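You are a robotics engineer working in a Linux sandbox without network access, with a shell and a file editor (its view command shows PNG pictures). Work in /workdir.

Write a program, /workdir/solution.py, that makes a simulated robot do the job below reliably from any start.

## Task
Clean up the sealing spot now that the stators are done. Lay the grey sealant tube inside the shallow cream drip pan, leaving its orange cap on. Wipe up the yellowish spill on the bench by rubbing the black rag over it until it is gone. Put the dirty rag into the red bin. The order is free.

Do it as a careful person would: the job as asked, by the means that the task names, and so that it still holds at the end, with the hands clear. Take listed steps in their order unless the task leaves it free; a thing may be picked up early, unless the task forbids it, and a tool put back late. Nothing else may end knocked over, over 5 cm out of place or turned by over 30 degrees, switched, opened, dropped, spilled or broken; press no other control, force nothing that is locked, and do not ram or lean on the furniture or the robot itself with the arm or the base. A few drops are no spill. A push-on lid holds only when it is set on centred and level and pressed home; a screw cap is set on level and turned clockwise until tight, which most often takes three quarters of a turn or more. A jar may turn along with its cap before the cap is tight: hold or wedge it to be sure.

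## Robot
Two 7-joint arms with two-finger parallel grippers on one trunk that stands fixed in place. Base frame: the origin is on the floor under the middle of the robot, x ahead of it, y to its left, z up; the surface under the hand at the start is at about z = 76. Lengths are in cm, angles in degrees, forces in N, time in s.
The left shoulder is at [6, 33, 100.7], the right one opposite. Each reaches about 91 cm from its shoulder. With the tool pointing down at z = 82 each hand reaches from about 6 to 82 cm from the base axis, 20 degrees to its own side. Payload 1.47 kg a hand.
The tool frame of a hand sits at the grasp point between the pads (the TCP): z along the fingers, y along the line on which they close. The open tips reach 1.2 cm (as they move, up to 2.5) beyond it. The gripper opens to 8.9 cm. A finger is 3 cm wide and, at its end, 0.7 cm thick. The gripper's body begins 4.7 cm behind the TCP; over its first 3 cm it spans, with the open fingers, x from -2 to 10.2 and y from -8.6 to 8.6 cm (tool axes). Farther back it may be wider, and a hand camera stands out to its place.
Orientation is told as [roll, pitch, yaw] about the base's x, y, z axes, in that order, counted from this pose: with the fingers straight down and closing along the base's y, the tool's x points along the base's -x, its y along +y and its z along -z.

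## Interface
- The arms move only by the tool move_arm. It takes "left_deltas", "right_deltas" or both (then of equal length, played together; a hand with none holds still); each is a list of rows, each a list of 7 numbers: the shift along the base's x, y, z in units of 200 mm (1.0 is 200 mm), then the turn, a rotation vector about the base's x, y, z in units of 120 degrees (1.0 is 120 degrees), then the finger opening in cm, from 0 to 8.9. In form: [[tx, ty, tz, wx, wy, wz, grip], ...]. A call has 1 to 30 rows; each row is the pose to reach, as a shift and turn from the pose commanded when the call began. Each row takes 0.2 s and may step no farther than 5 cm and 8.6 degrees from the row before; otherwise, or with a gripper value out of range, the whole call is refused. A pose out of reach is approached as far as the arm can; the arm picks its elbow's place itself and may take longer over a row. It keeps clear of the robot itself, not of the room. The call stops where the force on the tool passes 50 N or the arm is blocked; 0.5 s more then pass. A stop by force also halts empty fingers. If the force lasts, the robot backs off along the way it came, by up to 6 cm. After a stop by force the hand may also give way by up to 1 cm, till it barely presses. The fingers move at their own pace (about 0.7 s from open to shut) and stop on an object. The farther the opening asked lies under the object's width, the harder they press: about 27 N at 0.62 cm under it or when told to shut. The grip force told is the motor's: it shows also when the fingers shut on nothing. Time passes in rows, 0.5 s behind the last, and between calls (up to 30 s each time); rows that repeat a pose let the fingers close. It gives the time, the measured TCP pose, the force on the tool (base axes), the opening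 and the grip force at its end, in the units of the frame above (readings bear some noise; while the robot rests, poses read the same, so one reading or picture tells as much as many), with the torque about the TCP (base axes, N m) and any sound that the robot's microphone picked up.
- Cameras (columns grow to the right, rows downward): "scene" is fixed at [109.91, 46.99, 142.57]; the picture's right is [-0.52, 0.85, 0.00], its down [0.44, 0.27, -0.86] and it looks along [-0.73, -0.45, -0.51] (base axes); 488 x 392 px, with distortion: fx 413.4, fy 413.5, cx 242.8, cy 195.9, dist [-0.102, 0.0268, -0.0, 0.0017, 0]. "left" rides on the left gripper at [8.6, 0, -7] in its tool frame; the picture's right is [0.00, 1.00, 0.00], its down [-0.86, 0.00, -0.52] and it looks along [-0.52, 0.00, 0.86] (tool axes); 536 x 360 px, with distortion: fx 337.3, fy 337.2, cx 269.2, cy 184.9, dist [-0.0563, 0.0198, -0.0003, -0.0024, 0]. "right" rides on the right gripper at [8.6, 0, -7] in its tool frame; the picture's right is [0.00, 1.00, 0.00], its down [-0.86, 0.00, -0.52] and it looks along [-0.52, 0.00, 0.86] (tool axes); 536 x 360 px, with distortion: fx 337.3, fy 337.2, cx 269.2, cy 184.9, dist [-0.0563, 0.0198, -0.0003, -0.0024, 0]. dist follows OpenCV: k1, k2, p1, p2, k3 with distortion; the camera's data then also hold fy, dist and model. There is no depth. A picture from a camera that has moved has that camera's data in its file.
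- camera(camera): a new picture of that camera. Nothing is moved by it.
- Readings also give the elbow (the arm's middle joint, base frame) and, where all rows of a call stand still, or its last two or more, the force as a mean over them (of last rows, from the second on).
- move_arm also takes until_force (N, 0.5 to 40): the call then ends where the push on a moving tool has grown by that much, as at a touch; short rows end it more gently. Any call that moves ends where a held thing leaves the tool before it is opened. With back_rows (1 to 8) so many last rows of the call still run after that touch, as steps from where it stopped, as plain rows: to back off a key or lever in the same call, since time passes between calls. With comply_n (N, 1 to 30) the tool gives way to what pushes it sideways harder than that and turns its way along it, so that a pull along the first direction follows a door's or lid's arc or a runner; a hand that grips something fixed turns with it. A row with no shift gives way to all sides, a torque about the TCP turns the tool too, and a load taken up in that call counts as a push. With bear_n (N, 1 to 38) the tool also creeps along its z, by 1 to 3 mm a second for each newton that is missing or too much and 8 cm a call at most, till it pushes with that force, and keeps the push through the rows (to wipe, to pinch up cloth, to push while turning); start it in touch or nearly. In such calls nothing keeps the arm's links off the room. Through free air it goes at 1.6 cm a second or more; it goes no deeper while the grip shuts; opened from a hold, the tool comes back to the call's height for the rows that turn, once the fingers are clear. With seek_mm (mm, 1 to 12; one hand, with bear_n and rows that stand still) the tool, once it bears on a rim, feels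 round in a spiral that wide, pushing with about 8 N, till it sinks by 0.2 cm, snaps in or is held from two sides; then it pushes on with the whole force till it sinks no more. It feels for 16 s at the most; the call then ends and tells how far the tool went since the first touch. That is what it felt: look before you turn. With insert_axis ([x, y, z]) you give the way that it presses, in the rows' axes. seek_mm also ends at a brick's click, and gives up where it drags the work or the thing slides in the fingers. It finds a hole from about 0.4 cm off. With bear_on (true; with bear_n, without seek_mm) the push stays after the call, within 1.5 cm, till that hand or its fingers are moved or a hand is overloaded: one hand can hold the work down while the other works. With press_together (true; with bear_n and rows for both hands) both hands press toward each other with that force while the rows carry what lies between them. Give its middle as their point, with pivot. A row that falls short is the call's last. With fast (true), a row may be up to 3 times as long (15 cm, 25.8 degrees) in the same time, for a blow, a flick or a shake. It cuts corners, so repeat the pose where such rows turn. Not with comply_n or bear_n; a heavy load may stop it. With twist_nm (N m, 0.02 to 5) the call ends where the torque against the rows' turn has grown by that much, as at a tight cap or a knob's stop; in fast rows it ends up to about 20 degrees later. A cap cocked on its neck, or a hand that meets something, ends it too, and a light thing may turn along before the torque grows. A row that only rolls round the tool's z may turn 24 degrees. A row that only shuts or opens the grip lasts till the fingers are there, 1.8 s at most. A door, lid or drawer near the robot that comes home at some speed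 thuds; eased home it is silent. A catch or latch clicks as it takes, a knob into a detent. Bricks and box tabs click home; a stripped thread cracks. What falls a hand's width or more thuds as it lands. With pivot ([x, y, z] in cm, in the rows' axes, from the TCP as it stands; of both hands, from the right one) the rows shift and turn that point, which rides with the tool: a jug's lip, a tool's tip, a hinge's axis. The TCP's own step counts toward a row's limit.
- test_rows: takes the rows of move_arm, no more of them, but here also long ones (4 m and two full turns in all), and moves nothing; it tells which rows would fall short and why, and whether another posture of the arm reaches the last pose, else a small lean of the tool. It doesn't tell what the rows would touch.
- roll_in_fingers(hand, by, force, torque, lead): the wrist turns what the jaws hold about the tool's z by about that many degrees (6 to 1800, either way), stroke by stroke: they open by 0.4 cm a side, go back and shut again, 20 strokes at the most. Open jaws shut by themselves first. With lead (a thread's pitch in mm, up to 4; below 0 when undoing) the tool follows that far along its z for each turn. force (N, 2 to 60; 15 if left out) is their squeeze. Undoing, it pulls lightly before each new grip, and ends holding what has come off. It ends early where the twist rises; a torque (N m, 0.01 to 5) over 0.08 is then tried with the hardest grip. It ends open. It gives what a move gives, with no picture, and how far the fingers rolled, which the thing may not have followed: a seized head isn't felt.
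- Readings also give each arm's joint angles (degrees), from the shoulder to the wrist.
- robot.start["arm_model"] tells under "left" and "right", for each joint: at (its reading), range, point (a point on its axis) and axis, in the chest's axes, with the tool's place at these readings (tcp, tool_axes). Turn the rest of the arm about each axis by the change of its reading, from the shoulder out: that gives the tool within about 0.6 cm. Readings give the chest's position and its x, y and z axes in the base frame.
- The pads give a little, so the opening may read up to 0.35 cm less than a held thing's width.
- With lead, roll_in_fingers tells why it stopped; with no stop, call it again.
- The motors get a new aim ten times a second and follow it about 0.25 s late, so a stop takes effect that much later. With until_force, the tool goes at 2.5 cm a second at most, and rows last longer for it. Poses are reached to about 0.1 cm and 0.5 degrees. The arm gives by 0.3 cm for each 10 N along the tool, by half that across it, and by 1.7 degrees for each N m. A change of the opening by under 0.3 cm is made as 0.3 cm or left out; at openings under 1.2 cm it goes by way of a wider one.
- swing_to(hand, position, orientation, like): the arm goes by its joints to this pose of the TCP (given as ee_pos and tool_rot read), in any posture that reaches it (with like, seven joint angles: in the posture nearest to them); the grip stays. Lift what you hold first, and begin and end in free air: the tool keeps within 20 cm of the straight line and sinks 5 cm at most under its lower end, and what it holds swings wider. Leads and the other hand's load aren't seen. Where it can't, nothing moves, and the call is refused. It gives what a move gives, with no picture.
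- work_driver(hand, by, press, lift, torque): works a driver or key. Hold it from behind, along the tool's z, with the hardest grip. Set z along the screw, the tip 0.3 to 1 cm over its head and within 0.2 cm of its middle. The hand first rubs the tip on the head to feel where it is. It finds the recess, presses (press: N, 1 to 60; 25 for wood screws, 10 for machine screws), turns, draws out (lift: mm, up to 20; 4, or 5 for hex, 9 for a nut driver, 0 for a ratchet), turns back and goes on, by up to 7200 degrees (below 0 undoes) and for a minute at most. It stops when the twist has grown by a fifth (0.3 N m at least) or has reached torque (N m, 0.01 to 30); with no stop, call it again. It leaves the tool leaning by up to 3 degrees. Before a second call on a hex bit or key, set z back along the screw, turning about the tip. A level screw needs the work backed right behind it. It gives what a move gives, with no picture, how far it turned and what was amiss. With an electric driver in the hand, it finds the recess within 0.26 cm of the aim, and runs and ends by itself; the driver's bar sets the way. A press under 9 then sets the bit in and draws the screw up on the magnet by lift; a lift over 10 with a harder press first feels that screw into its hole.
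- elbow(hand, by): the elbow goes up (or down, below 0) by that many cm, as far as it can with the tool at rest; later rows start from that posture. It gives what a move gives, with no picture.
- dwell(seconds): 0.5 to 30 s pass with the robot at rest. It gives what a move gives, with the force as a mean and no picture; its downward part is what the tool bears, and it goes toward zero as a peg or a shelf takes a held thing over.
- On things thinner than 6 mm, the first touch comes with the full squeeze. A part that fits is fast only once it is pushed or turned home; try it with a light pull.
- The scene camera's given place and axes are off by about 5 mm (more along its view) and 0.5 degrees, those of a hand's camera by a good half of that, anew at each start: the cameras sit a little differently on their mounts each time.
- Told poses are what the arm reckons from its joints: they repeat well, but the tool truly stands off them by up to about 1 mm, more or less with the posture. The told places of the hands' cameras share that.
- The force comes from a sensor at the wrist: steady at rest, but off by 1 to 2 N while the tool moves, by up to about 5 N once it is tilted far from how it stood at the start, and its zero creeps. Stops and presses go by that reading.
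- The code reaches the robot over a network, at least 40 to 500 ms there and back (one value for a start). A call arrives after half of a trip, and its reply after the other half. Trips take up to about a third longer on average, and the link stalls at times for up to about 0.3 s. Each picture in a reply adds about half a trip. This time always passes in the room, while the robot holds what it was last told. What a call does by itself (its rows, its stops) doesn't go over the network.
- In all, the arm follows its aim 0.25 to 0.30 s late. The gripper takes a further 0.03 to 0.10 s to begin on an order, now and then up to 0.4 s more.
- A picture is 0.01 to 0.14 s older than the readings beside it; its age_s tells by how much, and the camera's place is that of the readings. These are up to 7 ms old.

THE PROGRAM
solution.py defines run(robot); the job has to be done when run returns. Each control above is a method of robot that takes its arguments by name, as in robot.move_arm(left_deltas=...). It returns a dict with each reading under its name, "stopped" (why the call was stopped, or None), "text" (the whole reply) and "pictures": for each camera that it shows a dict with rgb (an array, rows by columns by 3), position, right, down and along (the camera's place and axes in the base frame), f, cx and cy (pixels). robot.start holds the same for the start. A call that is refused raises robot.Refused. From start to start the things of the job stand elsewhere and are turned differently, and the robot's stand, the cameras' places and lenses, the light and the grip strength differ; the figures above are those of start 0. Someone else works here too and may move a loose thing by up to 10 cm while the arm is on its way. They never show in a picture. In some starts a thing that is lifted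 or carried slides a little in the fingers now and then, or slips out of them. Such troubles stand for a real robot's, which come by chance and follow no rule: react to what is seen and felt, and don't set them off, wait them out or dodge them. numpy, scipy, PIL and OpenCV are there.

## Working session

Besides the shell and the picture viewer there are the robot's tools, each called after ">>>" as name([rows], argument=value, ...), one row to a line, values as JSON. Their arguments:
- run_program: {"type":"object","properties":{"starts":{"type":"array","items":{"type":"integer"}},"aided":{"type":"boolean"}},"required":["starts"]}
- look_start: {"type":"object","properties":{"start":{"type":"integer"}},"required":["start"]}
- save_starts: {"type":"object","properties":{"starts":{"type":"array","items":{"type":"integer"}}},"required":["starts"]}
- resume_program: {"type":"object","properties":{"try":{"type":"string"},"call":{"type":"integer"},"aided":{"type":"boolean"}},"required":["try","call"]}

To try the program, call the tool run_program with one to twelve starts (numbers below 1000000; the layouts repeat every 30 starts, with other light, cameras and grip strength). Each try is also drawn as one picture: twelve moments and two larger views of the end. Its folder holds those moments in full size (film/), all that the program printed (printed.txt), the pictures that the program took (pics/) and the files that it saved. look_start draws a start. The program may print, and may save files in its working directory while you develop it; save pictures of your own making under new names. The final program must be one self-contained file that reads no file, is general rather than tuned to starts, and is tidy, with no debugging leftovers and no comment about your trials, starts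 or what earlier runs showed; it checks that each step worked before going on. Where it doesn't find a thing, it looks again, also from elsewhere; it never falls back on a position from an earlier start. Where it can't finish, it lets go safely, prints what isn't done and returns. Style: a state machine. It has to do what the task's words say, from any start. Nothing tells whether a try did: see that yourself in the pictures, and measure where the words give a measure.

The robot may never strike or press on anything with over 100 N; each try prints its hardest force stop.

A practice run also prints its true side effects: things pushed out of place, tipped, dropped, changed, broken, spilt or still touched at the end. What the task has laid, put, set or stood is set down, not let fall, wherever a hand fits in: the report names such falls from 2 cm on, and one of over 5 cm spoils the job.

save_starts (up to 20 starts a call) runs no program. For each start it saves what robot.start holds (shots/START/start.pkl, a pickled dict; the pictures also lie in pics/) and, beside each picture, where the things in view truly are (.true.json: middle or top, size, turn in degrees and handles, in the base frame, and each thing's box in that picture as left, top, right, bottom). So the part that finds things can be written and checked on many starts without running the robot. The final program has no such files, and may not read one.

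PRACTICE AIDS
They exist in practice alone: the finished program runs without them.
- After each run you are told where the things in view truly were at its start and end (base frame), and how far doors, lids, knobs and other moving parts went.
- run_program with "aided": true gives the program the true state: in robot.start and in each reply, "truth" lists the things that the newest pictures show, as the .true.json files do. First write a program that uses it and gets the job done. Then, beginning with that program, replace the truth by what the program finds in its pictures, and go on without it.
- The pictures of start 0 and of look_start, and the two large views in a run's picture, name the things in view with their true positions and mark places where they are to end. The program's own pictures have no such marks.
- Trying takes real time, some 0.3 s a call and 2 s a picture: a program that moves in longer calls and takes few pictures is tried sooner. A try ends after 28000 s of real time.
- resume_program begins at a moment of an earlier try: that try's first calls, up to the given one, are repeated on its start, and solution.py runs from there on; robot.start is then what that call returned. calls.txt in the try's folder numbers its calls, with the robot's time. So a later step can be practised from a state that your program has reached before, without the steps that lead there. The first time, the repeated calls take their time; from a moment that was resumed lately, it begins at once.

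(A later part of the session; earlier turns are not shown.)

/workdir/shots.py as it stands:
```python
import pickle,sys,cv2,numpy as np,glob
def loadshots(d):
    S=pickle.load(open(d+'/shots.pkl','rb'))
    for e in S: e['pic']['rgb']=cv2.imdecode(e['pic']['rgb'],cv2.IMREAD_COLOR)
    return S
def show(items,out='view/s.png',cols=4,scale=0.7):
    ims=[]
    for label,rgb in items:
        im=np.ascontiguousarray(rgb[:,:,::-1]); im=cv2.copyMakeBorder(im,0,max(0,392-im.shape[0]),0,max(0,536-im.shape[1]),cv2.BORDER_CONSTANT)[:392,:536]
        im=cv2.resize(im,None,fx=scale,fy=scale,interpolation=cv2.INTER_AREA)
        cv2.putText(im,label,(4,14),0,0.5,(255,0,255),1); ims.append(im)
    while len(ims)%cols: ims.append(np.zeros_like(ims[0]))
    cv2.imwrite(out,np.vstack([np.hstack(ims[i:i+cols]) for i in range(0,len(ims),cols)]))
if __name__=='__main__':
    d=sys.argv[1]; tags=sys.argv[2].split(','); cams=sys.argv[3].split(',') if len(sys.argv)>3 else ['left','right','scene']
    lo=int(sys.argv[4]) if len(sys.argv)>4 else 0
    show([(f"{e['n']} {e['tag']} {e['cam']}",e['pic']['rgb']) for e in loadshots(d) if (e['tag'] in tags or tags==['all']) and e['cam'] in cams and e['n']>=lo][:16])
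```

>>> run_program(starts=[16,20,21,22,24,25,26,27,28], aided=true)

```text
start 16: the program ran to its end; ended at 32 s after 28 calls; force stops 0; side effects: none; picture: runs/012_start16/film.png
truly, at the start (base frame, cm): sealant tube middle [49.3, -13.0, 77.2], turned 0.0 degrees; drip pan middle [67.7, -4.0, 76.8], turned -89.0 degrees; rag middle [50.0, 6.9, 76.9], its own corners [[42.1, 8.0, 76.1], [43.3, -1.1, 76.6], [58.6, 7.8, 77.0], [56.6, 13.3, 76.0]], 59% lying open; reject bin middle [48.4, 31.6, 79.7], turned 94.0 degrees; sealed stator middle [49.0, -40.3, 80.2], turned 157.0 degrees; nozzle cap middle [56.1, -13.0, 77.8], turned 0.0 degrees; bare stator middle [48.8, -40.6, 77.4], turned -109.0 degrees
truly, at the end (base frame, cm): sealant tube middle [67.8, -3.9, 77.5], turned -53.0 degrees; drip pan middle [67.7, -4.0, 76.8], turned -89.0 degrees; rag middle [50.0, 6.9, 76.9], its own corners [[42.1, 8.0, 76.1], [43.3, -1.1, 76.6], [58.6, 7.8, 77.0], [56.6, 13.3, 76.0]], 59% lying open; reject bin middle [48.4, 31.6, 79.7], turned 94.0 degrees; nozzle cap middle [72.0, -9.4, 78.1], turned -53.0 degrees; solvent spray trigger middle [90.0, 17.1, 98.5], turned to -0.0 degrees (shut 0.0, open 20.0); pad of batch slips middle [47.5, 59.0, 76.4], turned -86.0 degrees; grooved block middle [70.0, 13.0, 76.5], turned -90.0 degrees; parts brush middle [87.0, 0.0, 77.7], turned -82.0 degrees; solvent spray middle [90.5, 13.5, 89.5], turned -82.0 degrees; wash beaker middle [90.0, -13.0, 80.7], turned -90.0 degrees; test button middle [66.0, 27.0, 81.4], slid to -0.0 (shut 0.0, open 0.4); marker pen middle [62.0, 58.5, 76.9], turned -8.0 degrees; ink pad middle [63.5, 71.5, 76.8], turned -90.0 degrees; tester power switch middle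 [70.8, 32.0, 82.2], turned to -0.0 degrees (shut 0.0, open 50.0)
truly, parts that move: solvent spray trigger turns from 0 (shut) to 20 (open) degrees: -0 at the start, -0 to -0 on the way, -0 at the end; test button slides from 0 (shut) to 4 (open) mm: -0 at the start, -0 to -0 on the way, -0 at the end; tester power switch turns from 0 (shut) to 50 (open) degrees: -0 at the start, -0 to -0 on the way, -0 at the end
scenario tubeonly
Done: laying the tube in the drip pan
Done: wiping up the spill
Done: putting the rag into the red bin
visits {'SEEK_TUBE': 2} t 31.6

start 20: the program ran to its end; ended at 60 s after 50 calls; force stops 0; side effects: none; picture: runs/012_start20/film.png
truly, at the start (base frame, cm): sealant tube middle [44.3, -18.0, 77.2], turned 0.0 degrees; drip pan middle [62.8, -9.0, 76.8], turned -88.0 degrees; rag middle [45.0, 1.9, 76.9], its own corners [[37.1, 3.0, 76.1], [38.3, -6.1, 76.6], [53.6, 2.8, 77.0], [51.6, 8.3, 76.0]], 59% lying open; reject bin middle [45.4, 32.1, 79.7], turned 88.0 degrees; nozzle cap middle [51.1, -18.0, 77.8], turned 0.0 degrees; test button middle [61.0, 22.0, 81.4], slid to -0.0 (shut 0.0, open 0.4); sealed stator middle [44.0, -45.2, 80.2], turned 157.0 degrees; tester power switch middle [65.8, 27.0, 82.2], turned to -0.0 degrees (shut 0.0, open 50.0); grooved block middle [65.0, 8.0, 76.5], turned -90.0 degrees; bare stator middle [43.8, -45.6, 77.4], turned -109.0 degrees; tester lid middle [64.2, 36.5, 84.7], turned to -0.0 degrees (shut 0.0, open 95.0)
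truly, at the end (base frame, cm): sealant tube middle [62.8, -8.7, 77.5], turned -52.0 degrees; drip pan middle [62.8, -9.0, 76.8], turned -88.0 degrees; rag middle [45.0, 1.9, 76.9], its own corners [[37.1, 3.0, 76.1], [38.3, -6.1, 76.6], [53.6, 2.8, 77.0], [51.6, 8.3, 76.0]], 59% lying open; reject bin middle [45.4, 32.1, 79.7], turned 88.0 degrees; nozzle cap middle [67.0, -14.1, 78.1], turned -52.0 degrees; rubber stamp middle [41.0, 69.0, 79.9], turned -86.0 degrees; solvent spray trigger middle [85.0, 12.1, 98.5], turned to -0.0 degrees (shut 0.0, open 20.0); pad of batch slips middle [42.5, 54.0, 76.4], turned -86.0 degrees; grooved block middle [65.0, 8.0, 76.5], turned -90.0 degrees; parts brush middle [82.0, -5.0, 77.7], turned -82.0 degrees; solvent spray middle [85.5, 8.5, 89.5], turned -82.0 degrees; wash beaker middle [85.0, -18.0, 80.7], turned -90.0 degrees; ink pad middle [58.5, 66.5, 76.8], turned -90.0 degrees; test button middle [61.0, 22.0, 81.4], slid to -0.0 (shut 0.0, open 0.4); marker pen middle [57.0, 53.5, 76.9], turned -8.0 degrees; tester power switch middle [65.8, 27.0, 82.2], turned to -0.0 degrees (shut 0.0, open 50.0)
truly, parts that move: test button slides from 0 (shut) to 4 (open) mm: -0 at the start, -0 to -0 on the way, -0 at the end; tester power switch turns from 0 (shut) to 50 (open) degrees: -0 at the start, -0 to -0 on the way, -0 at the end; tester lid turns from 0 (shut) to 95 (open) degrees: -0 at the start, -0 to -0 on the way, -0 at the end; solvent spray trigger turns from 0 (shut) to 20 (open) degrees: -0 at the start, -0 to -0 on the way, -0 at the end
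scenario tuberim
LAY_TUBE: injected slip
Done: laying the tube in the drip pan
Done: wiping up the spill
Done: putting the rag into the red bin
visits {'SEEK_TUBE': 3, 'TAKE_TUBE': 2, 'LAY_TUBE': 2} t 59.1

start 21: the program ran to its end; ended at 221 s after 149 calls; force stops 0; side effects: none; picture: runs/012_start21/film.png
truly, at the start (base frame, cm): sealant tube middle [49.3, -18.0, 77.2], turned 0.0 degrees; drip pan middle [67.7, -9.0, 76.8], turned -89.0 degrees; rag middle [50.0, 1.9, 76.9], its own corners [[42.1, 3.0, 76.1], [43.3, -6.1, 76.6], [58.6, 2.8, 77.0], [56.6, 8.3, 76.0]], 59% lying open; reject bin middle [48.2, 26.8, 79.7], turned 97.0 degrees; nozzle cap middle [56.1, -18.0, 77.8], turned 0.0 degrees; sealed stator middle [49.0, -45.3, 80.2], turned 157.0 degrees; bare stator middle [48.8, -45.6, 77.4], turned -109.0 degrees; bare stator middle [60.0, -45.4, 80.2], turned -90.0 degrees; bare stator middle [59.8, -45.6, 77.4], turned -58.0 degrees; test button middle [66.0, 22.0, 81.4], slid to -0.0 (shut 0.0, open 0.4); sealed stator middle [49.0, -57.5, 80.2], turned -62.0 degrees; bare stator middle [48.8, -57.6, 77.4], turned 28.0 degrees
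truly, at the end (base frame, cm): sealant tube middle [67.4, -9.2, 77.5], turned 126.0 degrees; drip pan middle [67.8, -9.0, 76.8], turned -89.0 degrees; rag middle [50.0, 1.9, 76.9], its own corners [[42.1, 2.9, 76.1], [43.3, -6.1, 76.6], [58.6, 2.8, 77.0], [56.6, 8.3, 76.0]], 59% lying open; reject bin middle [48.2, 26.8, 79.7], turned 97.0 degrees; pad of batch slips middle [47.5, 54.0, 76.4], turned -86.0 degrees; nozzle cap middle [63.4, -3.6, 78.1], turned 126.0 degrees; marker pen middle [62.0, 53.5, 76.9], turned -8.0 degrees
truly, parts that move: test button slides from 0 (shut) to 4 (open) mm: -0 at the start, -0 to -0 on the way, -0 at the end; solvent spray trigger turns from 0 (shut) to 20 (open) degrees: -0 at the start, -0 to -0 on the way, -0 at the end; tester power switch turns from 0 (shut) to 50 (open) degrees: -0 at the start, -0 to -0 on the way, -0 at the end; tester lid turns from 0 (shut) to 95 (open) degrees: -0 at the start, -0 to -0 on the way, -0 at the end; contact pad slides from 0 (shut) to 3 (open) mm: -0 at the start, -0 to -0 on the way, -0 at the end
scenario tubeback
LAY_TUBE: injected slip
TAKE_TUBE: the fingers missed the tube's barrel
TAKE_TUBE: the fingers missed the tube's barrel
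TAKE_TUBE: the fingers missed the tube's barrel
TAKE_TUBE: the fingers missed the tube's barrel
TAKE_TUBE: the fingers missed the tube's barrel
NOT done: laying the tube in the drip pan
Done: wiping up the spill
Done: putting the rag into the red bin
visits {'SEEK_TUBE': 7, 'TAKE_TUBE': 7, 'LAY_TUBE': 2, 'RECOVER': 6} t 220.9

start 22: the program ran to its end; ended at 32 s after 28 calls; force stops 0; side effects: none; picture: runs/012_start22/film.png
truly, at the start (base frame, cm): sealant tube middle [49.3, -18.0, 77.2], turned 0.0 degrees; drip pan middle [67.7, -9.0, 76.8], turned -89.0 degrees; rag middle [50.0, 1.9, 76.9], its own corners [[42.1, 3.0, 76.1], [43.3, -6.1, 76.6], [58.6, 2.8, 77.0], [56.6, 8.3, 76.0]], 59% lying open; reject bin middle [47.5, 31.2, 79.7], turned -81.0 degrees; test button middle [66.0, 22.0, 81.4], slid to -0.0 (shut 0.0, open 0.4); nozzle cap middle [56.1, -18.0, 77.8], turned 0.0 degrees; sealed stator middle [49.0, -45.3, 80.2], turned 157.0 degrees
truly, at the end (base frame, cm): sealant tube middle [67.0, -8.4, 77.5], turned -53.0 degrees; drip pan middle [67.8, -9.0, 76.8], turned -88.0 degrees; rag middle [50.0, 1.9, 76.9], its own corners [[42.1, 3.0, 76.1], [43.3, -6.1, 76.6], [58.6, 2.8, 77.0], [56.6, 8.3, 76.0]], 59% lying open; reject bin middle [47.5, 31.2, 79.7], turned -81.0 degrees; nozzle cap middle [71.2, -13.8, 78.1], turned -53.0 degrees; rubber stamp middle [46.0, 69.0, 79.9], turned -86.0 degrees; grooved block middle [70.0, 8.0, 76.5], turned -90.0 degrees; pad of batch slips middle [47.5, 54.0, 76.4], turned -86.0 degrees; parts brush middle [87.0, -5.0, 77.7], turned -82.0 degrees; solvent spray middle [90.5, 8.5, 89.5], turned -82.0 degrees; wash beaker middle [90.0, -18.0, 80.7], turned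 -90.0 degrees; test button middle [66.0, 22.0, 81.4], slid to -0.0 (shut 0.0, open 0.4); ink pad middle [63.5, 66.5, 76.8], turned -90.0 degrees; marker pen middle [62.0, 53.5, 76.9], turned -8.0 degrees; tester power switch middle [70.8, 27.0, 82.2], turned to -0.0 degrees (shut 0.0, open 50.0)
truly, parts that move: test button slides from 0 (shut) to 4 (open) mm: -0 at the start, -0 to -0 on the way, -0 at the end; tester power switch turns from 0 (shut) to 50 (open) degrees: -0 at the start, -0 to -0 on the way, -0 at the end
scenario panlean
Done: laying the tube in the drip pan
Done: wiping up the spill
Done: putting the rag into the red bin
visits {'SEEK_TUBE': 2} t 31.6

start 24: the program ran to its end; ended at 35 s after 31 calls; force stops 0; side effects: none; picture: runs/012_start24/film.png
truly, at the start (base frame, cm): sealant tube middle [44.3, -18.0, 77.2], turned 0.0 degrees; drip pan middle [62.7, -9.0, 76.8], turned -89.0 degrees; rag middle [45.0, 1.9, 76.9], its own corners [[37.1, 3.0, 76.1], [38.3, -6.1, 76.6], [53.6, 2.8, 77.0], [51.6, 8.3, 76.0]], 59% lying open; reject bin middle [44.5, 27.5, 79.7], turned 87.0 degrees; sealed stator middle [44.0, -45.3, 80.2], turned 157.0 degrees; nozzle cap middle [51.1, -18.0, 77.8], turned 0.0 degrees; bare stator middle [43.8, -45.6, 77.4], turned -109.0 degrees; bare stator middle [55.0, -45.4, 80.2], turned -90.0 degrees; test button middle [61.0, 22.0, 81.4], slid to -0.0 (shut 0.0, open 0.4); bare stator middle [54.8, -45.6, 77.4], turned -58.0 degrees
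truly, at the end (base frame, cm): sealant tube middle [62.3, -9.6, 77.5], turned -52.0 degrees; drip pan middle [62.7, -9.0, 76.8], turned -89.0 degrees; rag middle [45.0, 1.9, 76.9], its own corners [[37.1, 3.0, 76.1], [38.3, -6.1, 76.6], [53.6, 2.8, 77.0], [51.6, 8.3, 76.0]], 59% lying open; reject bin middle [44.5, 27.5, 79.7], turned 87.0 degrees; nozzle cap middle [66.5, -15.1, 78.1], turned -52.0 degrees; pad of batch slips middle [42.5, 54.0, 76.4], turned -86.0 degrees; grooved block middle [65.0, 8.0, 76.5], turned -90.0 degrees; parts brush middle [82.0, -5.0, 77.7], turned -82.0 degrees; solvent spray middle [85.5, 8.5, 89.5], turned -82.0 degrees; wash beaker middle [85.0, -18.0, 80.7], turned -90.0 degrees; marker pen middle [57.0, 53.5, 76.9], turned -8.0 degrees; test button middle [61.0, 22.0, 81.4], slid to -0.0 (shut 0.0, open 0.4); tester power switch middle [65.8, 27.0, 82.2], turned to -0.0 degrees (shut 0.0, open 50.0)
truly, parts that move: test button slides from 0 (shut) to 4 (open) mm: -0 at the start, -0 to -0 on the way, -0 at the end; tester power switch turns from 0 (shut) to 50 (open) degrees: -0 at the start, -0 to -0 on the way, -0 at the end; tester lid turns from 0 (shut) to 95 (open) degrees: -0 at the start, -0 to -0 on the way, -0 at the end; contact pad slides from 0 (shut) to 3 (open) mm: -0 at the start, -0 to -0 on the way, -0 at the end
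scenario panmoved
Done: laying the tube in the drip pan
Done: wiping up the spill
Done: putting the rag into the red bin
visits {'SEEK_TUBE': 2, 'LAY_TUBE': 2} t 33.9

start 25: the program ran to its end; ended at 171 s after 126 calls; force stops 0; side effects: brush was pushed out of place; drip pan was pushed out of place; spray was pushed out of place; rag was laid on the spill, not wiped over it; picture: runs/012_start25/film.png
truly, at the start (base frame, cm): sealant tube middle [49.3, -13.0, 77.2], turned 0.0 degrees; drip pan middle [67.7, -4.0, 76.8], turned -89.0 degrees; rag middle [50.0, 6.9, 76.9], its own corners [[42.1, 8.0, 76.1], [43.3, -1.1, 76.6], [58.6, 7.8, 77.0], [56.6, 13.3, 76.0]], 59% lying open; reject bin middle [49.4, 28.3, 79.7], turned -100.0 degrees; test button middle [66.0, 27.0, 81.4], slid to -0.0 (shut 0.0, open 0.4); nozzle cap middle [56.1, -13.0, 77.8], turned 0.0 degrees; tester power switch middle [70.8, 32.0, 82.2], turned to -0.0 degrees (shut 0.0, open 50.0); grooved block middle [70.0, 13.0, 76.5], turned -90.0 degrees; sealed stator middle [49.0, -40.3, 80.2], turned 157.0 degrees; tester lid middle [69.2, 41.5, 84.7], turned to -0.0 degrees (shut 0.0, open 95.0); contact pad middle [69.5, 41.5, 83.7], slid to -0.0 (shut 0.0, open 0.3); bare stator middle [48.8, -40.6, 77.4], turned -109.0 degrees
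truly, at the end (base frame, cm): sealant tube middle [79.6, -4.0, 78.5], turned 83.0 degrees; drip pan middle [78.7, 8.9, 76.9], turned -78.0 degrees; rag middle [65.5, 15.3, 76.9], its own corners [[58.8, 11.3, 76.7], [67.6, 5.5, 76.2], [68.0, 19.1, 77.4], [68.2, 23.7, 76.0]], 51% lying open; reject bin middle [49.4, 28.3, 79.7], turned -100.0 degrees; sealed stator middle [48.7, -64.3, 80.2], turned 100.0 degrees; sealed stator middle [49.0, -52.5, 80.2], turned -62.0 degrees; bare stator middle [48.9, -64.6, 77.4], turned 165.0 degrees; bare stator middle [48.8, -52.6, 77.4], turned 28.0 degrees; sealed stator middle [60.0, -64.4, 80.2], turned 85.0 degrees; sealed stator middle [49.0, -40.3, 80.2], turned 157.0 degrees; sealed stator middle [59.9, -52.4, 80.2], turned -28.0 degrees; test button middle [66.0, 27.0, 81.4], slid to -0.0 (shut 0.0, open 0.4); bare stator middle [59.9, -64.6, 77.4], turned -144.0 degrees; bare stator middle [48.8, -40.6, 77.4], turned -109.0 degrees; bare stator middle [59.8, -52.6, 77.4], turned 79.0 degrees; upper stator tray middle [65.4, -52.5, 80.5], turned -90.0 degrees
truly, parts that move: test button slides from 0 (shut) to 4 (open) mm: -0 at the start, -0 to -0 on the way, -0 at the end; tester power switch turns from 0 (shut) to 50 (open) degrees: -0 at the start, -0 to -0 on the way, -0 at the end; tester lid turns from 0 (shut) to 95 (open) degrees: -0 at the start, -0 to -0 on the way, -0 at the end; contact pad slides from 0 (shut) to 3 (open) mm: -0 at the start, -0 to -0 on the way, -0 at the end; solvent spray trigger turns from 0 (shut) to 20 (open) degrees: -0 at the start, -0 to -0 on the way, -0 at the end
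scenario tubebeside
LAY_TUBE: injected slip
TAKE_TUBE: the tube is no longer where it was
TAKE_TUBE: the right hand did not get to [80. -2. 88.]
TAKE_TUBE: the left hand did not get to [80. -3. 88.]
TAKE_TUBE: the left hand did not get to [80. -3. 88.]
TAKE_TUBE: the left hand did not get to [80. -3. 88.]
NOT done: laying the tube in the drip pan
Done: wiping up the spill
Done: putting the rag into the red bin
visits {'SEEK_TUBE': 8, 'TAKE_TUBE': 8, 'LAY_TUBE': 3, 'RECOVER': 6} t 171.3

start 26: the program ran to its end; ended at 80 s after 61 calls; force stops 0; side effects: rag was laid on the spill, not wiped over it; picture: runs/012_start26/film.png
truly, at the start (base frame, cm): sealant tube middle [44.3, -23.0, 77.2], turned 0.0 degrees; drip pan middle [62.7, -14.0, 76.8], turned -89.0 degrees; rag middle [45.0, -3.1, 76.9], its own corners [[37.1, -2.0, 76.1], [38.3, -11.1, 76.6], [53.6, -2.2, 77.0], [51.6, 3.3, 76.0]], 59% lying open; reject bin middle [45.2, 28.6, 79.7], turned -95.0 degrees; test button middle [61.0, 17.0, 81.4], slid to -0.0 (shut 0.0, open 0.4); tester power switch middle [65.8, 22.0, 82.2], turned to -0.0 degrees (shut 0.0, open 50.0); nozzle cap middle [51.1, -23.0, 77.8], turned 0.0 degrees; tester lid middle [64.2, 31.5, 84.7], turned to -0.0 degrees (shut 0.0, open 95.0); solvent spray trigger middle [85.0, 7.1, 98.5], turned to -0.0 degrees (shut 0.0, open 20.0); grooved block middle [65.0, 3.0, 76.5], turned -90.0 degrees; contact pad middle [64.5, 31.5, 83.7], slid to -0.0 (shut 0.0, open 0.3)
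truly, at the end (base frame, cm): sealant tube middle [44.3, -23.0, 77.2], turned 0.0 degrees; drip pan middle [62.7, -14.0, 76.8], turned -89.0 degrees; rag middle [45.7, 30.8, 77.5], its own corners [[41.0, 26.2, 76.5], [46.1, 20.8, 76.6], [49.4, 38.0, 76.7], [42.0, 37.3, 76.4]], 43% lying open; reject bin middle [45.2, 28.6, 79.7], turned -95.0 degrees; tester lid middle [64.2, 31.5, 84.7], turned to -0.0 degrees (shut 0.0, open 95.0); contact pad middle [64.5, 31.5, 83.7], slid to -0.0 (shut 0.0, open 0.3); test button middle [61.0, 17.0, 81.4], slid to -0.0 (shut 0.0, open 0.4); sealed stator middle [44.0, -62.5, 80.2], turned -62.0 degrees; tester power switch middle [65.8, 22.0, 82.2], turned to -0.0 degrees (shut 0.0, open 50.0); sealed stator middle [44.0, -50.3, 80.2], turned 157.0 degrees; sealed stator middle [43.7, -74.3, 80.2], turned 100.0 degrees; pad of batch slips middle [42.5, 49.0, 76.4], turned -86.0 degrees; bare stator middle [43.8, -62.6, 77.4], turned 28.0 degrees; marker pen middle [57.0, 48.5, 76.9], turned -8.0 degrees; insulation tester middle [68.0, 26.0, 82.7], turned -90.0 degrees; bare stator middle [43.8, -50.6, 77.4], turned -109.0 degrees
truly, parts that move: test button slides from 0 (shut) to 4 (open) mm: -0 at the start, -0 to -0 on the way, -0 at the end; tester power switch turns from 0 (shut) to 50 (open) degrees: -0 at the start, -0 to -0 on the way, -0 at the end; tester lid turns from 0 (shut) to 95 (open) degrees: -0 at the start, -0 to -0 on the way, -0 at the end; solvent spray trigger turns from 0 (shut) to 20 (open) degrees: -0 at the start, -0 to -0 on the way, -0 at the end; contact pad slides from 0 (shut) to 3 (open) mm: -0 at the start, -0 to -0 on the way, -0 at the end
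scenario relay
Done: laying the tube in the drip pan
Done: wiping up the spill
Done: putting the rag into the red bin
visits {'SEEK_RAG': 3, 'TAKE_RAG': 2, 'BIN_RAG': 2} t 80.0

start 27: the program ran to its end; ended at 96 s after 77 calls; force stops 0; side effects: rag was laid on the spill, not wiped over it; picture: runs/012_start27/film.png
truly, at the start (base frame, cm): sealant tube middle [44.3, -13.0, 77.2], turned 0.0 degrees; drip pan middle [62.7, -4.0, 76.8], turned -89.0 degrees; rag middle [45.0, 6.9, 76.9], its own corners [[37.1, 8.0, 76.1], [38.3, -1.1, 76.6], [53.6, 7.8, 77.0], [51.6, 13.3, 76.0]], 59% lying open; reject bin middle [42.5, 31.0, 79.7], turned 88.0 degrees; sealed stator middle [44.0, -40.3, 80.2], turned 157.0 degrees; nozzle cap middle [51.1, -13.0, 77.8], turned 0.0 degrees; test button middle [61.0, 27.0, 81.4], slid to -0.0 (shut 0.0, open 0.4); bare stator middle [43.8, -40.6, 77.4], turned -109.0 degrees; bare stator middle [55.0, -40.4, 80.2], turned -90.0 degrees; bare stator middle [54.8, -40.6, 77.4], turned -58.0 degrees; tester power switch middle [65.8, 32.0, 82.2], turned to -0.0 degrees (shut 0.0, open 50.0); tester lid middle [64.2, 41.5, 84.7], turned to -0.0 degrees (shut 0.0, open 95.0); sealed stator middle [44.0, -52.5, 80.2], turned -62.0 degrees; grooved block middle [65.0, 13.0, 76.5], turned -90.0 degrees; contact pad middle [64.5, 41.5, 83.7], slid to -0.0 (shut 0.0, open 0.3); bare stator middle [66.0, -40.5, 80.2], turned 160.0 degrees
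truly, at the end (base frame, cm): sealant tube middle [44.3, -13.0, 77.2], turned 0.0 degrees; drip pan middle [62.7, -4.0, 76.8], turned -89.0 degrees; rag middle [43.0, 20.6, 80.4], its own corners [[36.8, 17.1, 82.0], [42.6, 16.0, 76.1], [46.9, 23.0, 76.5], [42.1, 27.0, 76.4]], 34% lying open; reject bin middle [42.5, 31.0, 79.7], turned 88.0 degrees; rubber stamp middle [41.0, 74.0, 79.9], turned -86.0 degrees; pad of batch slips middle [42.5, 59.0, 76.4], turned -86.0 degrees; nozzle cap middle [51.1, -13.0, 77.8], turned 0.0 degrees; marker pen middle [57.0, 58.5, 76.9], turned -8.0 degrees; ink pad middle [58.5, 71.5, 76.8], turned -90.0 degrees; tester lid middle [64.2, 41.5, 84.7], turned to -0.0 degrees (shut 0.0, open 95.0); sealed stator middle [44.0, -40.3, 80.2], turned 157.0 degrees; contact pad middle [64.5, 41.5, 83.7], slid to -0.0 (shut 0.0, open 0.3); bare stator middle [55.0, -40.4, 80.2], turned -90.0 degrees
truly, parts that move: test button slides from 0 (shut) to 4 (open) mm: -0 at the start, -0 to -0 on the way, -0 at the end; tester power switch turns from 0 (shut) to 50 (open) degrees: -0 at the start, -0 to -0 on the way, -0 at the end; tester lid turns from 0 (shut) to 95 (open) degrees: -0 at the start, -0 to -0 on the way, -0 at the end; contact pad slides from 0 (shut) to 3 (open) mm: -0 at the start, -0 to -0 on the way, -0 at the end; solvent spray trigger turns from 0 (shut) to 20 (open) degrees: -0 at the start, -0 to -0 on the way, -0 at the end; tool drawer slides from 0 (shut) to 300 (open) mm: 0 at the start, 0 to 0 on the way, 0 at the end
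scenario ragrim
BIN_RAG: injected slip
BIN_RAG: the rag is not in the hand
TAKE_RAG: the rag is no longer where it was
TAKE_RAG: the rag is no longer where it was
TAKE_RAG: the rag is no longer where it was
TAKE_RAG: the rag is no longer where it was
Done: laying the tube in the drip pan
Done: wiping up the spill
NOT done: putting the rag into the red bin
visits {'SEEK_RAG': 5, 'TAKE_RAG': 5, 'BIN_RAG': 2, 'RECOVER': 6} t 95.9

start 28: the program ran to its end; ended at 58 s after 54 calls; force stops 0; side effects: rag was laid on the spill, not wiped over it; picture: runs/012_start28/film.png
truly, at the start (base frame, cm): sealant tube middle [39.3, -13.0, 77.2], turned 0.0 degrees; drip pan middle [57.7, -4.0, 76.8], turned -89.0 degrees; rag middle [40.0, 6.9, 76.9], its own corners [[32.1, 8.0, 76.1], [33.3, -1.1, 76.6], [48.6, 7.8, 77.0], [46.6, 13.3, 76.0]], 59% lying open; reject bin middle [38.5, 36.3, 79.7], turned -105.0 degrees; nozzle cap middle [46.1, -13.0, 77.8], turned 0.0 degrees; sealed stator middle [39.0, -40.2, 80.2], turned 157.0 degrees; bare stator middle [50.0, -40.4, 80.2], turned -90.0 degrees; bare stator middle [38.8, -40.6, 77.4], turned -109.0 degrees; bare stator middle [49.8, -40.6, 77.4], turned -58.0 degrees; test button middle [56.0, 27.0, 81.4], slid to -0.0 (shut 0.0, open 0.4); bare stator middle [61.0, -40.5, 80.2], turned 160.0 degrees; bare stator middle [60.8, -40.5, 77.4], turned -7.0 degrees; tester power switch middle [60.8, 32.0, 82.2], turned to -0.0 degrees (shut 0.0, open 50.0); sealed stator middle [39.0, -52.5, 80.2], turned -62.0 degrees; grooved block middle [60.0, 13.0, 76.5], turned -90.0 degrees; sealed stator middle [49.9, -52.4, 80.2], turned -28.0 degrees
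truly, at the end (base frame, cm): sealant tube middle [39.3, -13.0, 77.2], turned 0.0 degrees; drip pan middle [57.7, -4.0, 76.8], turned -89.0 degrees; rag middle [40.0, 37.7, 77.4], its own corners [[34.4, 33.3, 76.6], [39.9, 28.2, 76.6], [46.1, 41.8, 76.5], [41.7, 46.1, 76.4]], 46% lying open; reject bin middle [38.5, 36.3, 79.7], turned -105.0 degrees; test button middle [56.0, 27.0, 81.4], slid to -0.0 (shut 0.0, open 0.4); pad of batch slips middle [37.5, 59.0, 76.4], turned -86.0 degrees; tester lid middle [59.2, 41.5, 84.7], turned to -0.0 degrees (shut 0.0, open 95.0); tester power switch middle [60.8, 32.0, 82.2], turned to -0.0 degrees (shut 0.0, open 50.0); contact pad middle [59.5, 41.5, 83.7], slid to -0.0 (shut 0.0, open 0.3); marker pen middle [52.0, 58.5, 76.9], turned -8.0 degrees; ink pad middle [53.5, 71.5, 76.8], turned -90.0 degrees; insulation tester middle [63.0, 36.0, 82.7], turned -90.0 degrees; grooved block middle [60.0, 13.0, 76.5], turned -90.0 degrees
truly, parts that move: test button slides from 0 (shut) to 4 (open) mm: -0 at the start, -0 to -0 on the way, -0 at the end; tester power switch turns from 0 (shut) to 50 (open) degrees: -0 at the start, -0 to -0 on the way, -0 at the end; tester lid turns from 0 (shut) to 95 (open) degrees: -0 at the start, -0 to -0 on the way, -0 at the end; contact pad slides from 0 (shut) to 3 (open) mm: -0 at the start, -0 to -0 on the way, -0 at the end; solvent spray trigger turns from 0 (shut) to 20 (open) degrees: -0 at the start, -0 to -0 on the way, -0 at the end
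scenario emptypinch
TAKE_RAG: stopped in row 4 (right hand): the held thing left the tool; the commanded pose is now the measured one
Done: laying the tube in the drip pan
Done: wiping up the spill
Done: putting the rag into the red bin
visits {'SEEK_RAG': 3, 'TAKE_RAG': 2} t 57.6
```

```bash
cd /workdir && grep -v test_rows runs/012_start25/log.txt | sed -n 17,62p | sed 's/ j \[.*\] \(TOUCH\)\?/ \1/' | cut -c1-175; python3 shots.py runs/012_start25 seek_tube,take_tube,lay_tube right,scene 20
```

```text
RECOVER tube (49.3,-12.6,-2) pan (68.0,-3.5,-88) rag (50.0,6.7,36) bin None spill (60.4,-23.9,-73) pinch None res None clean 0
    20 dwell r 0  t 27.4 [62.0, -17.8, 82.8] [0, 0, 180] F [0.1, -0.2, 0.1] w 1.81 0.1  
    21 move_arm r 3  t 29.3 [62.0, -17.8, 82.8] [0, 0, 180] F [-0.1, -0.4, 0.0] w 4.52 0.0  
    22 move_arm r 2  t 30.4 [62.0, -17.8, 86.3] [0, 0, 180] F [-0.1, -0.4, -0.1] w 4.52 0.1  
    23 move_arm r 4  t 31.9 [61.9, -17.8, 96.0] [0, 0, 180] F [0.1, -0.1, -0.5] w 4.52 0.0  
    24 move_arm r 3  t 33.2 [62.0, -17.8, 104.1] [0, 0, 180] F [0.2, -0.6, -0.5] w 4.52 0.1  
    25 swing_to r 0  t 35.3 [48.2, -11.9, 113.6] [0, 31, -180] F [-0.1, -0.5, 0.0] w 4.52 0.0  
SEEK_TUBE tube (49.3,-12.6,-2) pan (68.0,-3.5,-88) rag (50.0,6.7,36) bin None spill (60.4,-23.9,-73) pinch None res None clean 0
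    27 move_arm r 4  t 37.0 [55.0, -8.1, 107.5] [0, 31, -180] F [-0.1, -0.2, 0.0] w 8.87 0.0  
TAKE_TUBE tube (73.2,-15.2,-163) pan (68.1,-3.7,-88) rag (50.0,6.7,36) bin None spill (60.4,-23.9,-73) pinch None res None clean 0
    30 move_arm r 8  t 41.1 [71.8, -15.6, 88.1] [0, 0, -163] F [-0.1, -0.5, -0.2] w 5.17 0.1  
  TROUBLE Trouble('the tube is no longer where it was')
RECOVER tube (59.9,-17.1,-1) pan (68.1,-3.7,-88) rag (50.0,6.7,36) bin None spill (60.4,-23.9,-73) pinch None res None clean 0
    32 dwell r 0  t 42.5 [71.8, -15.6, 88.1] [0, 0, -163] F [-0.1, -0.4, 0.0] w 5.17 0.1  
    33 move_arm r 3  t 44.6 [71.8, -15.8, 88.0] [0, 0, -163] F [0.1, -0.3, 0.0] w 5.17 0.1  
    34 move_arm r 2  t 45.7 [71.8, -15.7, 91.5] [0, 0, -163] F [0.1, -0.3, 0.0] w 5.17 0.1  
    35 move_arm r 2  t 46.8 [69.8, -16.2, 96.0] [0, 0, -163] F [0.1, -0.4, -0.3] w 5.17 0.1  
    36 move_arm r 3  t 48.2 [66.3, -17.2, 104.1] [0, 0, -163] F [0.2, -0.3, 0.3] w 5.17 0.1  
    37 swing_to r 0  t 50.3 [48.2, -12.0, 113.6] [0, 31, 180] F [0.2, -0.7, 0.1] w 5.17 0.1  
SEEK_TUBE tube (59.9,-17.1,-1) pan (68.1,-3.7,-88) rag (50.0,6.7,36) bin None spill (60.4,-23.9,-73) pinch None res None clean 0
    39 move_arm r 5  t 52.3 [60.2, -10.4, 107.5] [0, 31, -180] F [0.0, -0.6, 0.2] w 8.87 0.1  
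TAKE_TUBE tube (60.2,-17.1,-0) pan (68.0,-3.8,-88) rag (50.0,6.7,36) bin None spill (60.4,-23.9,-73) pinch None res None clean 0
    42 move_arm r 6  t 55.1 [61.8, -17.1, 88.3] [0, 0, 180] F [0.3, -0.3, 0.9] w 5.17 0.0  
    44 move_arm r 2  t 56.6 [61.5, -17.4, 82.3] [0, 0, -179] F [-0.2, -0.4, -0.1] w 5.17 0.1  
    46 move_arm r 1  t 57.9 [61.5, -17.2, 82.0] [0, 0, -179] F [-0.4, -0.5, 0.1] w 5.17 0.0  
    47 move_arm r 7 {'until_force': 4.0} t 60.0 [61.5, -17.2, 78.8] [0, 0, -179] F [0.2, -0.4, 0.3] w 5.17 0.0  
    48 move_arm r 1  t 65.7 [61.6, -17.2, 79.0] [-1, 0, -179] F [0.8, 1.0, 2.7] w 3.0 28.9  
LAY_TUBE tube (60.1,-17.3,1) pan (68.0,-3.8,-88) rag (50.0,6.7,36) bin None spill (60.4,-23.9,-73) pinch None res None clean 0
    49 move_arm r 3  t 67.0 [61.5, -17.2, 82.7] [0, 0, -179] F [0.4, -0.2, -2.3] w 3.04 28.0  
    52 move_arm r 8  t 69.8 [68.9, -4.9, 83.0] [0, 0, 127] F [-1.9, -0.5, -1.6] w 3.04 28.3  
    55 move_arm r 10 {'until_force': 3.0} t 73.3 [69.0, -4.9, 79.0] [0, 0, 127] F [0.4, -0.4, -0.9] w 3.0 27.8 TOUCH 
    58 move_arm r 3  t 75.7 [69.0, -5.0, 79.1] [0, 0, 127] F [0.1, -0.3, 0.0] w 4.48 0.0  
    59 move_arm r 2  t 76.8 [68.9, -5.0, 82.5] [0, 0, 127] F [0.0, -0.5, 0.1] w 4.48 0.0  
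    60 move_arm r 6  t 78.9 [63.4, -7.5, 96.0] [0, 0, 127] F [-0.2, -0.2, 0.4] w 4.48 0.1  
SEEK_TUBE tube (68.0,-3.8,-88) pan (68.0,-3.8,-88) rag (50.0,6.7,36) bin None spill (60.4,-23.9,-73) pinch None res None clean 0
    62 move_arm r 10  t 82.0 [64.3, -3.7, 107.5] [0, 31, -180] F [0.2, -0.3, -0.2] w 8.87 0.1  
TAKE_TUBE tube (68.4,-3.3,-54) pan (83.3,-1.8,38) rag (50.0,6.7,36) bin None spill (60.4,-23.9,-73) pinch None res None clean 0
    65 move_arm r 11  t 86.1 [69.3, -4.5, 88.0] [0, 0, 126] F [0.2, -0.1, -0.6] w 5.21 0.0  
    67 move_arm r 2  t 87.5 [69.3, -4.8, 82.6] [0, 0, 126] F [0.2, -0.3, 0.4] w 5.21 0.1  
    69 move_arm r 1  t 88.7 [69.2, -4.8, 82.0] [0, 0, 126] F [0.1, -0.1, 0.2] w 5.21 0.1  
    70 move_arm r 7 {'until_force': 4.0} t 90.8 [69.2, -4.8, 78.8] [0, 0, 126] F [0.1, -0.3, 0.0] w 5.21 0.0  
    71 move_arm r 1  t 96.5 [69.2, -4.7, 79.0] [0, 0, 127] F [-0.6, -0.5, 2.9] w 3.0 27.9  
LAY_TUBE tube (68.3,-3.6,-53) pan (83.3,-1.8,38) rag (50.0,6.7,36) bin None spill (60.4,-23.9,-73) pinch None res None clean 0
    72 move_arm r 3  t 97.8 [67.5, -5.5, 82.7] [0, 0, 127] F [0.1, -0.4, -2.5] w 3.04 28.0  
    79 move_arm r 18  t 103.2 [78.0, -1.7, 83.1] [30, 0, -103] F [0.0, -0.4, -0.5] w 2.64 27.8  
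    82 move_arm r 10 {'until_force': 3.0} t 105.8 [78.0, -1.7, 81.3] [30, 0, -103] F [0.1, 0.0, 0.2] w 2.64 27.4 TOUCH 
```

View /workdir/view/s.png

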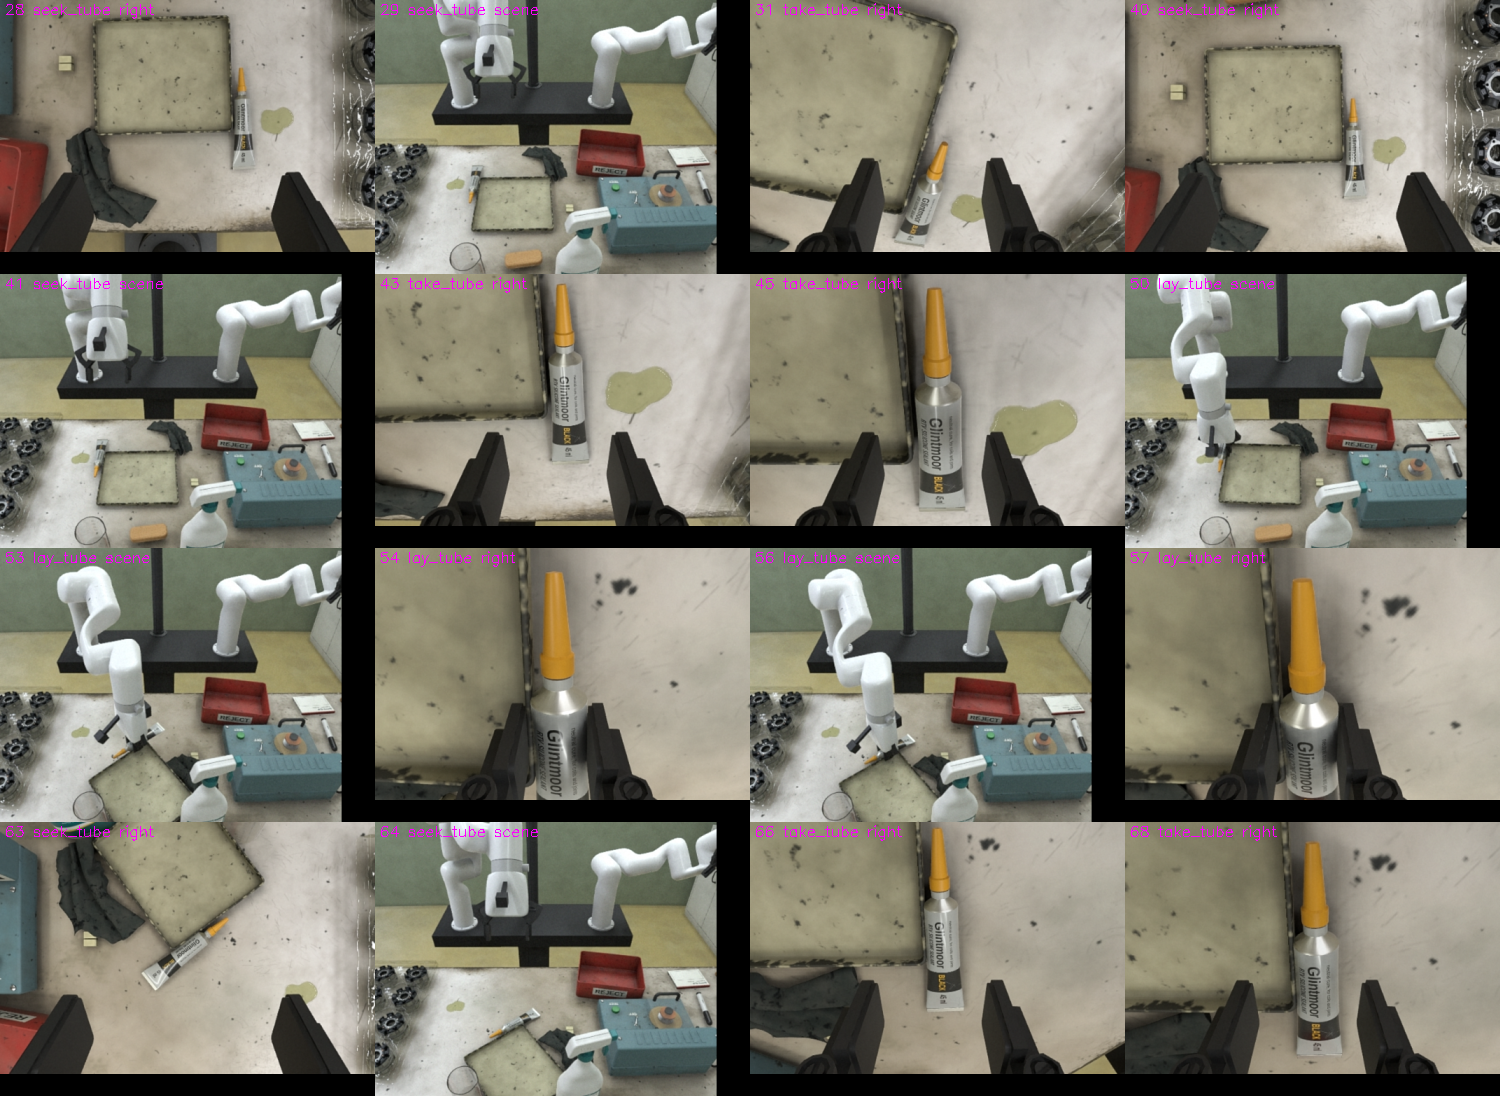

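```bash
cd /workdir && grep -v "test_rows\|swing\|dwell" runs/012_start21/log.txt | grep -A7 "^TAKE_TUBE" | sed -n 10,18p | sed 's/ j \[.*\] \(TOUCH\)\?/ \1/' | cut -c1-150;  grep -B1 "missed" runs/012_start21/log.txt | grep move | cut -c1-120; grep "^TAKE_TUBE" runs/012_start21/log.txt | cut -c1-40; echo; grep -v "test_rows\|swing" runs/012_start27/log.txt | sed -n 14,36p | sed 's/ j \[.*\] \(TOUCH\)\?/ \1/' | cut -c1-190; echo; grep -A7 "^TAKE_RAG" runs/012_start28/log.txt | head -8 | cut -c1-130
python3 - <<'E'
from shots import *
a=[(f"21 {e['n']} {e['tag']}",e['pic']['rgb']) for e in loadshots('runs/012_start21') if e['cam']=='right' and e['n']>20][:4]
b=[(f"27 {e['n']} {e['tag']} {e['cam']}",e['pic']['rgb']) for e in loadshots('runs/012_start27') if e['n']>20][:12]
show(a+b)
E
```

```text
TAKE_TUBE tube (51.2,-22.8,-125) pan (67.2,-9.0,-89) rag (49.3,1.4,34) bin None spill (59.8,-28.9,-74) pinch None res None clean 0
    33 move_arm r 10  t 51.4 [50.4, -24.1, 88.0] [0, 0, -125] F [-0.1, 0.2, 0.1] w 5.19 0.0  
    35 move_arm r 2  t 53.2 [50.3, -24.4, 82.5] [0, 0, -125] F [-0.2, 0.2, 0.5] w 5.19 0.1  
    37 move_arm r 1  t 54.8 [50.4, -24.4, 82.0] [0, 0, -126] F [-0.3, 0.1, 0.1] w 5.19 0.0  
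    38 move_arm r 7 {'until_force': 4.0} t 57.0 [50.5, -24.4, 78.9] [0, 0, -126] F [-0.2, 0.0, 0.0] w 5.19 0.0  
    39 move_arm r 1  t 58.5 [50.5, -24.4, 78.9] [0, 0, -126] F [-0.1, 0.1, 0.5] w 2.73 21.7  
LAY_TUBE tube (51.3,-23.2,-126) pan (67.2,-9.0,-89) rag (49.3,1.4,34) bin None spill (59.8,-28.9,-74) pinch None res None clean 0
    40 move_arm r 3  t 60.0 [50.4, -24.4, 82.9] [0, 0, -126] F [0.1, 0.2, -0.5] w 2.73 21.8  
--
    63 move_arm r 1  t 92.9 [60.1, 0.3, 80.2] [0, 0, 131] F [-0.2, -0.2, 0.0] w 1.8 0.1 j [52, 46, -27, 83, 23, 57, 68] 
    83 move_arm r 1  t 121.8 [60.0, 0.2, 80.2] [0, 0, 131] F [-0.5, 0.5, 0.1] w 1.8 0.0 j [29, 42, 3, 84, -3, 54, 82]  
    103 move_arm r 1  t 151.8 [60.1, 0.2, 80.2] [0, 0, 131] F [-0.4, 0.4, 0.2] w 1.76 0.0 j [29, 43, 4, 83, -3, 54, 83] 
    123 move_arm r 1  t 180.2 [60.1, 0.3, 80.2] [0, 0, 130] F [-0.2, 0.0, 0.1] w 1.76 0.1 j [29, 42, 4, 84, -4, 54, 84] 
    143 move_arm r 1  t 210.8 [60.0, 0.2, 80.2] [0, 0, 131] F [-0.2, 0.2, 0.1] w 1.8 0.1 j [29, 42, 4, 84, -4, 54, 82]  
TAKE_TUBE tube (49.2,-17.7,-1) pan (67.5
TAKE_TUBE tube (51.2,-22.8,-125) pan (67
TAKE_TUBE tube (59.1,1.2,-49) pan (67.6,
TAKE_TUBE tube (59.2,1.2,-50) pan (67.5,
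TAKE_TUBE tube (59.2,1.2,-50) pan (67.7,
TAKE_TUBE tube (59.1,1.2,-49) pan (67.5,
TAKE_TUBE tube (59.2,1.3,-50) pan (67.6,

    21 move_arm r 1  t 31.7 [41.9, 20.5, 96.1] [0, 0, -110] F [0.0, 0.1, 0.1] w 0.0 21.8  
RECOVER tube (43.9,-12.8,-1) pan (62.4,-3.8,-89) rag (44.2,6.6,32) bin (42.1,31.4,89) spill (54.6,-23.9,-73) pinch (43.2,6.8,32) res None clean 0
    22 dwell r 0  t 32.9 [41.9, 20.5, 96.1] [0, 0, -110] F [0.1, 0.1, 0.3] w 0.0 21.2  
BIN_RAG tube (43.9,-12.8,-1) pan (62.4,-3.8,-89) rag (44.2,6.6,32) bin (42.1,31.4,89) spill (54.6,-23.9,-73) pinch (43.2,6.8,32) res None clean 0
    30 move_arm r 4  t 36.2 [42.1, 31.3, 96.1] [0, 12, -116] F [0.5, -0.1, 0.3] w 0.0 21.8  
  TROUBLE Trouble('the rag is not in the hand')
RECOVER tube (43.9,-12.8,-1) pan (62.4,-3.8,-89) rag (44.2,6.6,32) bin (42.1,31.4,89) spill (54.6,-23.9,-73) pinch (43.2,6.8,32) res None clean 0
    32 dwell r 0  t 37.7 [42.1, 31.3, 96.0] [0, 12, -115] F [0.5, 0.1, 0.4] w 0.0 21.3  
    34 move_arm r 3  t 39.9 [42.1, 31.3, 96.0] [0, 12, -115] F [0.3, -0.1, 0.1] w 4.48 0.0  
    35 move_arm r 2  t 41.0 [41.8, 30.7, 99.3] [0, 12, -115] F [0.5, -0.3, -0.5] w 4.48 0.0  
    36 move_arm r 2  t 42.1 [40.8, 28.9, 104.1] [0, 12, -115] F [0.0, 0.5, -0.7] w 4.48 0.1  
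SEEK_RAG tube (43.9,-12.8,-1) pan (62.4,-3.8,-89) rag (44.2,6.6,32) bin (42.1,31.4,89) spill (54.6,-23.9,-73) pinch (43.2,6.8,32) res None clean 0
TAKE_RAG tube (43.9,-12.8,-1) pan (62.4,-3.8,-89) rag (40.8,25.9,89) bin (42.1,31.4,89) spill (54.6,-23.9,-73) pinch (41.1,20.8,89) res None clean 0
    40 move_arm r 14  t 48.9 [41.1, 20.8, 91.0] [0, 0, -91] F [0.1, 0.1, 0.0] w 6.48 0.1  
  TROUBLE Trouble('the rag is no longer where it was')
RECOVER tube (43.9,-12.8,-1) pan (62.4,-3.8,-89) rag (40.8,25.9,89) bin (42.1,31.4,89) spill (54.6,-23.9,-73) pinch (41.1,20.8,89) res None clean 0
    42 dwell r 0  t 50.4 [41.1, 20.8, 91.0] [0, 0, -91] F [0.3, 0.2, 0.0] w 6.48 0.0  
    43 move_arm r 3  t 51.7 [41.1, 20.8, 91.0] [0, 0, -91] F [0.2, 0.1, 0.2] w 6.48 0.1  
    44 move_arm r 2  t 52.8 [41.0, 20.7, 94.5] [0, 0, -91] F [0.2, 0.0, 0.1] w 6.48 0.0  
    45 move_arm r 1  t 53.8 [40.7, 20.2, 95.9] [0, 0, -91] F [0.3, 0.0, -0.2] w 6.48 0.0  
    46 move_arm r 3  t 55.1 [38.8, 17.2, 104.0] [0, 0, -91] F [-0.1, 0.3, -0.5] w 6.48 0.2  
SEEK_RAG tube (43.9,-12.8,-1) pan (62.4,-3.8,-89) rag (40.8,25.9,89) bin (42.1,31.4,89) spill (54.6,-23.9,-73) pinch (41.1,20.8,89) res None clean 0
TAKE_RAG tube (43.9,-12.8,-1) pan (62.4,-3.8,-89) rag (40.8,25.9,89) bin (42.1,31.4,89) spill (54.6,-23.9,-73) pinch (41.1,20.8,89) res None clean 0

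TAKE_RAG tube (39.7,-13.1,-1) pan (58.2,-3.9,-89) rag (39.9,6.4,33) bin (38.6,36.8,77) spill (50.5,-24.1,-74) pinch (41.3,-4.3,0) 
    9 move_arm r 8  t 12.7 [41.3, -4.3, 83.5] [0, 0, -180] F [-0.3, 0.5, 0.1] w 6.48 0.0 j [29, 9, 10, 130, -2, 41, 41]  
    10 move_arm r 14 {'until_force': 4.0} t 15.9 [41.3, -4.3, 78.0] [0, 0, -180] F [0.0, 0.1, 0.4] w 6.51 0.2 j [29, 16, 10, 132, 
    11 move_arm r 7 {'bear_n': 4.0} t 17.8 [41.4, -4.3, 78.5] [0, 0, 180] F [0.1, -0.2, 0.9] w 2.51 0.0 j [29, 15, 10, 132, -5, 33
  TROUBLE Trouble('stopped in row 4 (right hand): the held thing left the tool; the commanded pose is now the measured one')
RECOVER tube (39.7,-13.1,-1) pan (58.2,-3.9,-89) rag (39.9,6.4,33) bin (38.6,36.8,77) spill (50.5,-24.1,-74) pinch (41.3,-4.3,0) r
    12 dwell r 0  t 18.8 [41.4, -4.3, 78.5] [0, 0, 180] F [0.2, 0.2, -0.1] w 2.83 0.0 j [29, 15, 10, 132, -5, 33, 42]  
    13 move_arm r 3  t 20.6 [41.4, -4.3, 78.5] [0, 0, 180] F [0.3, 0.1, 0.0] w 4.51 0.1 j [29, 15, 10, 132, -5, 33, 42]  
```

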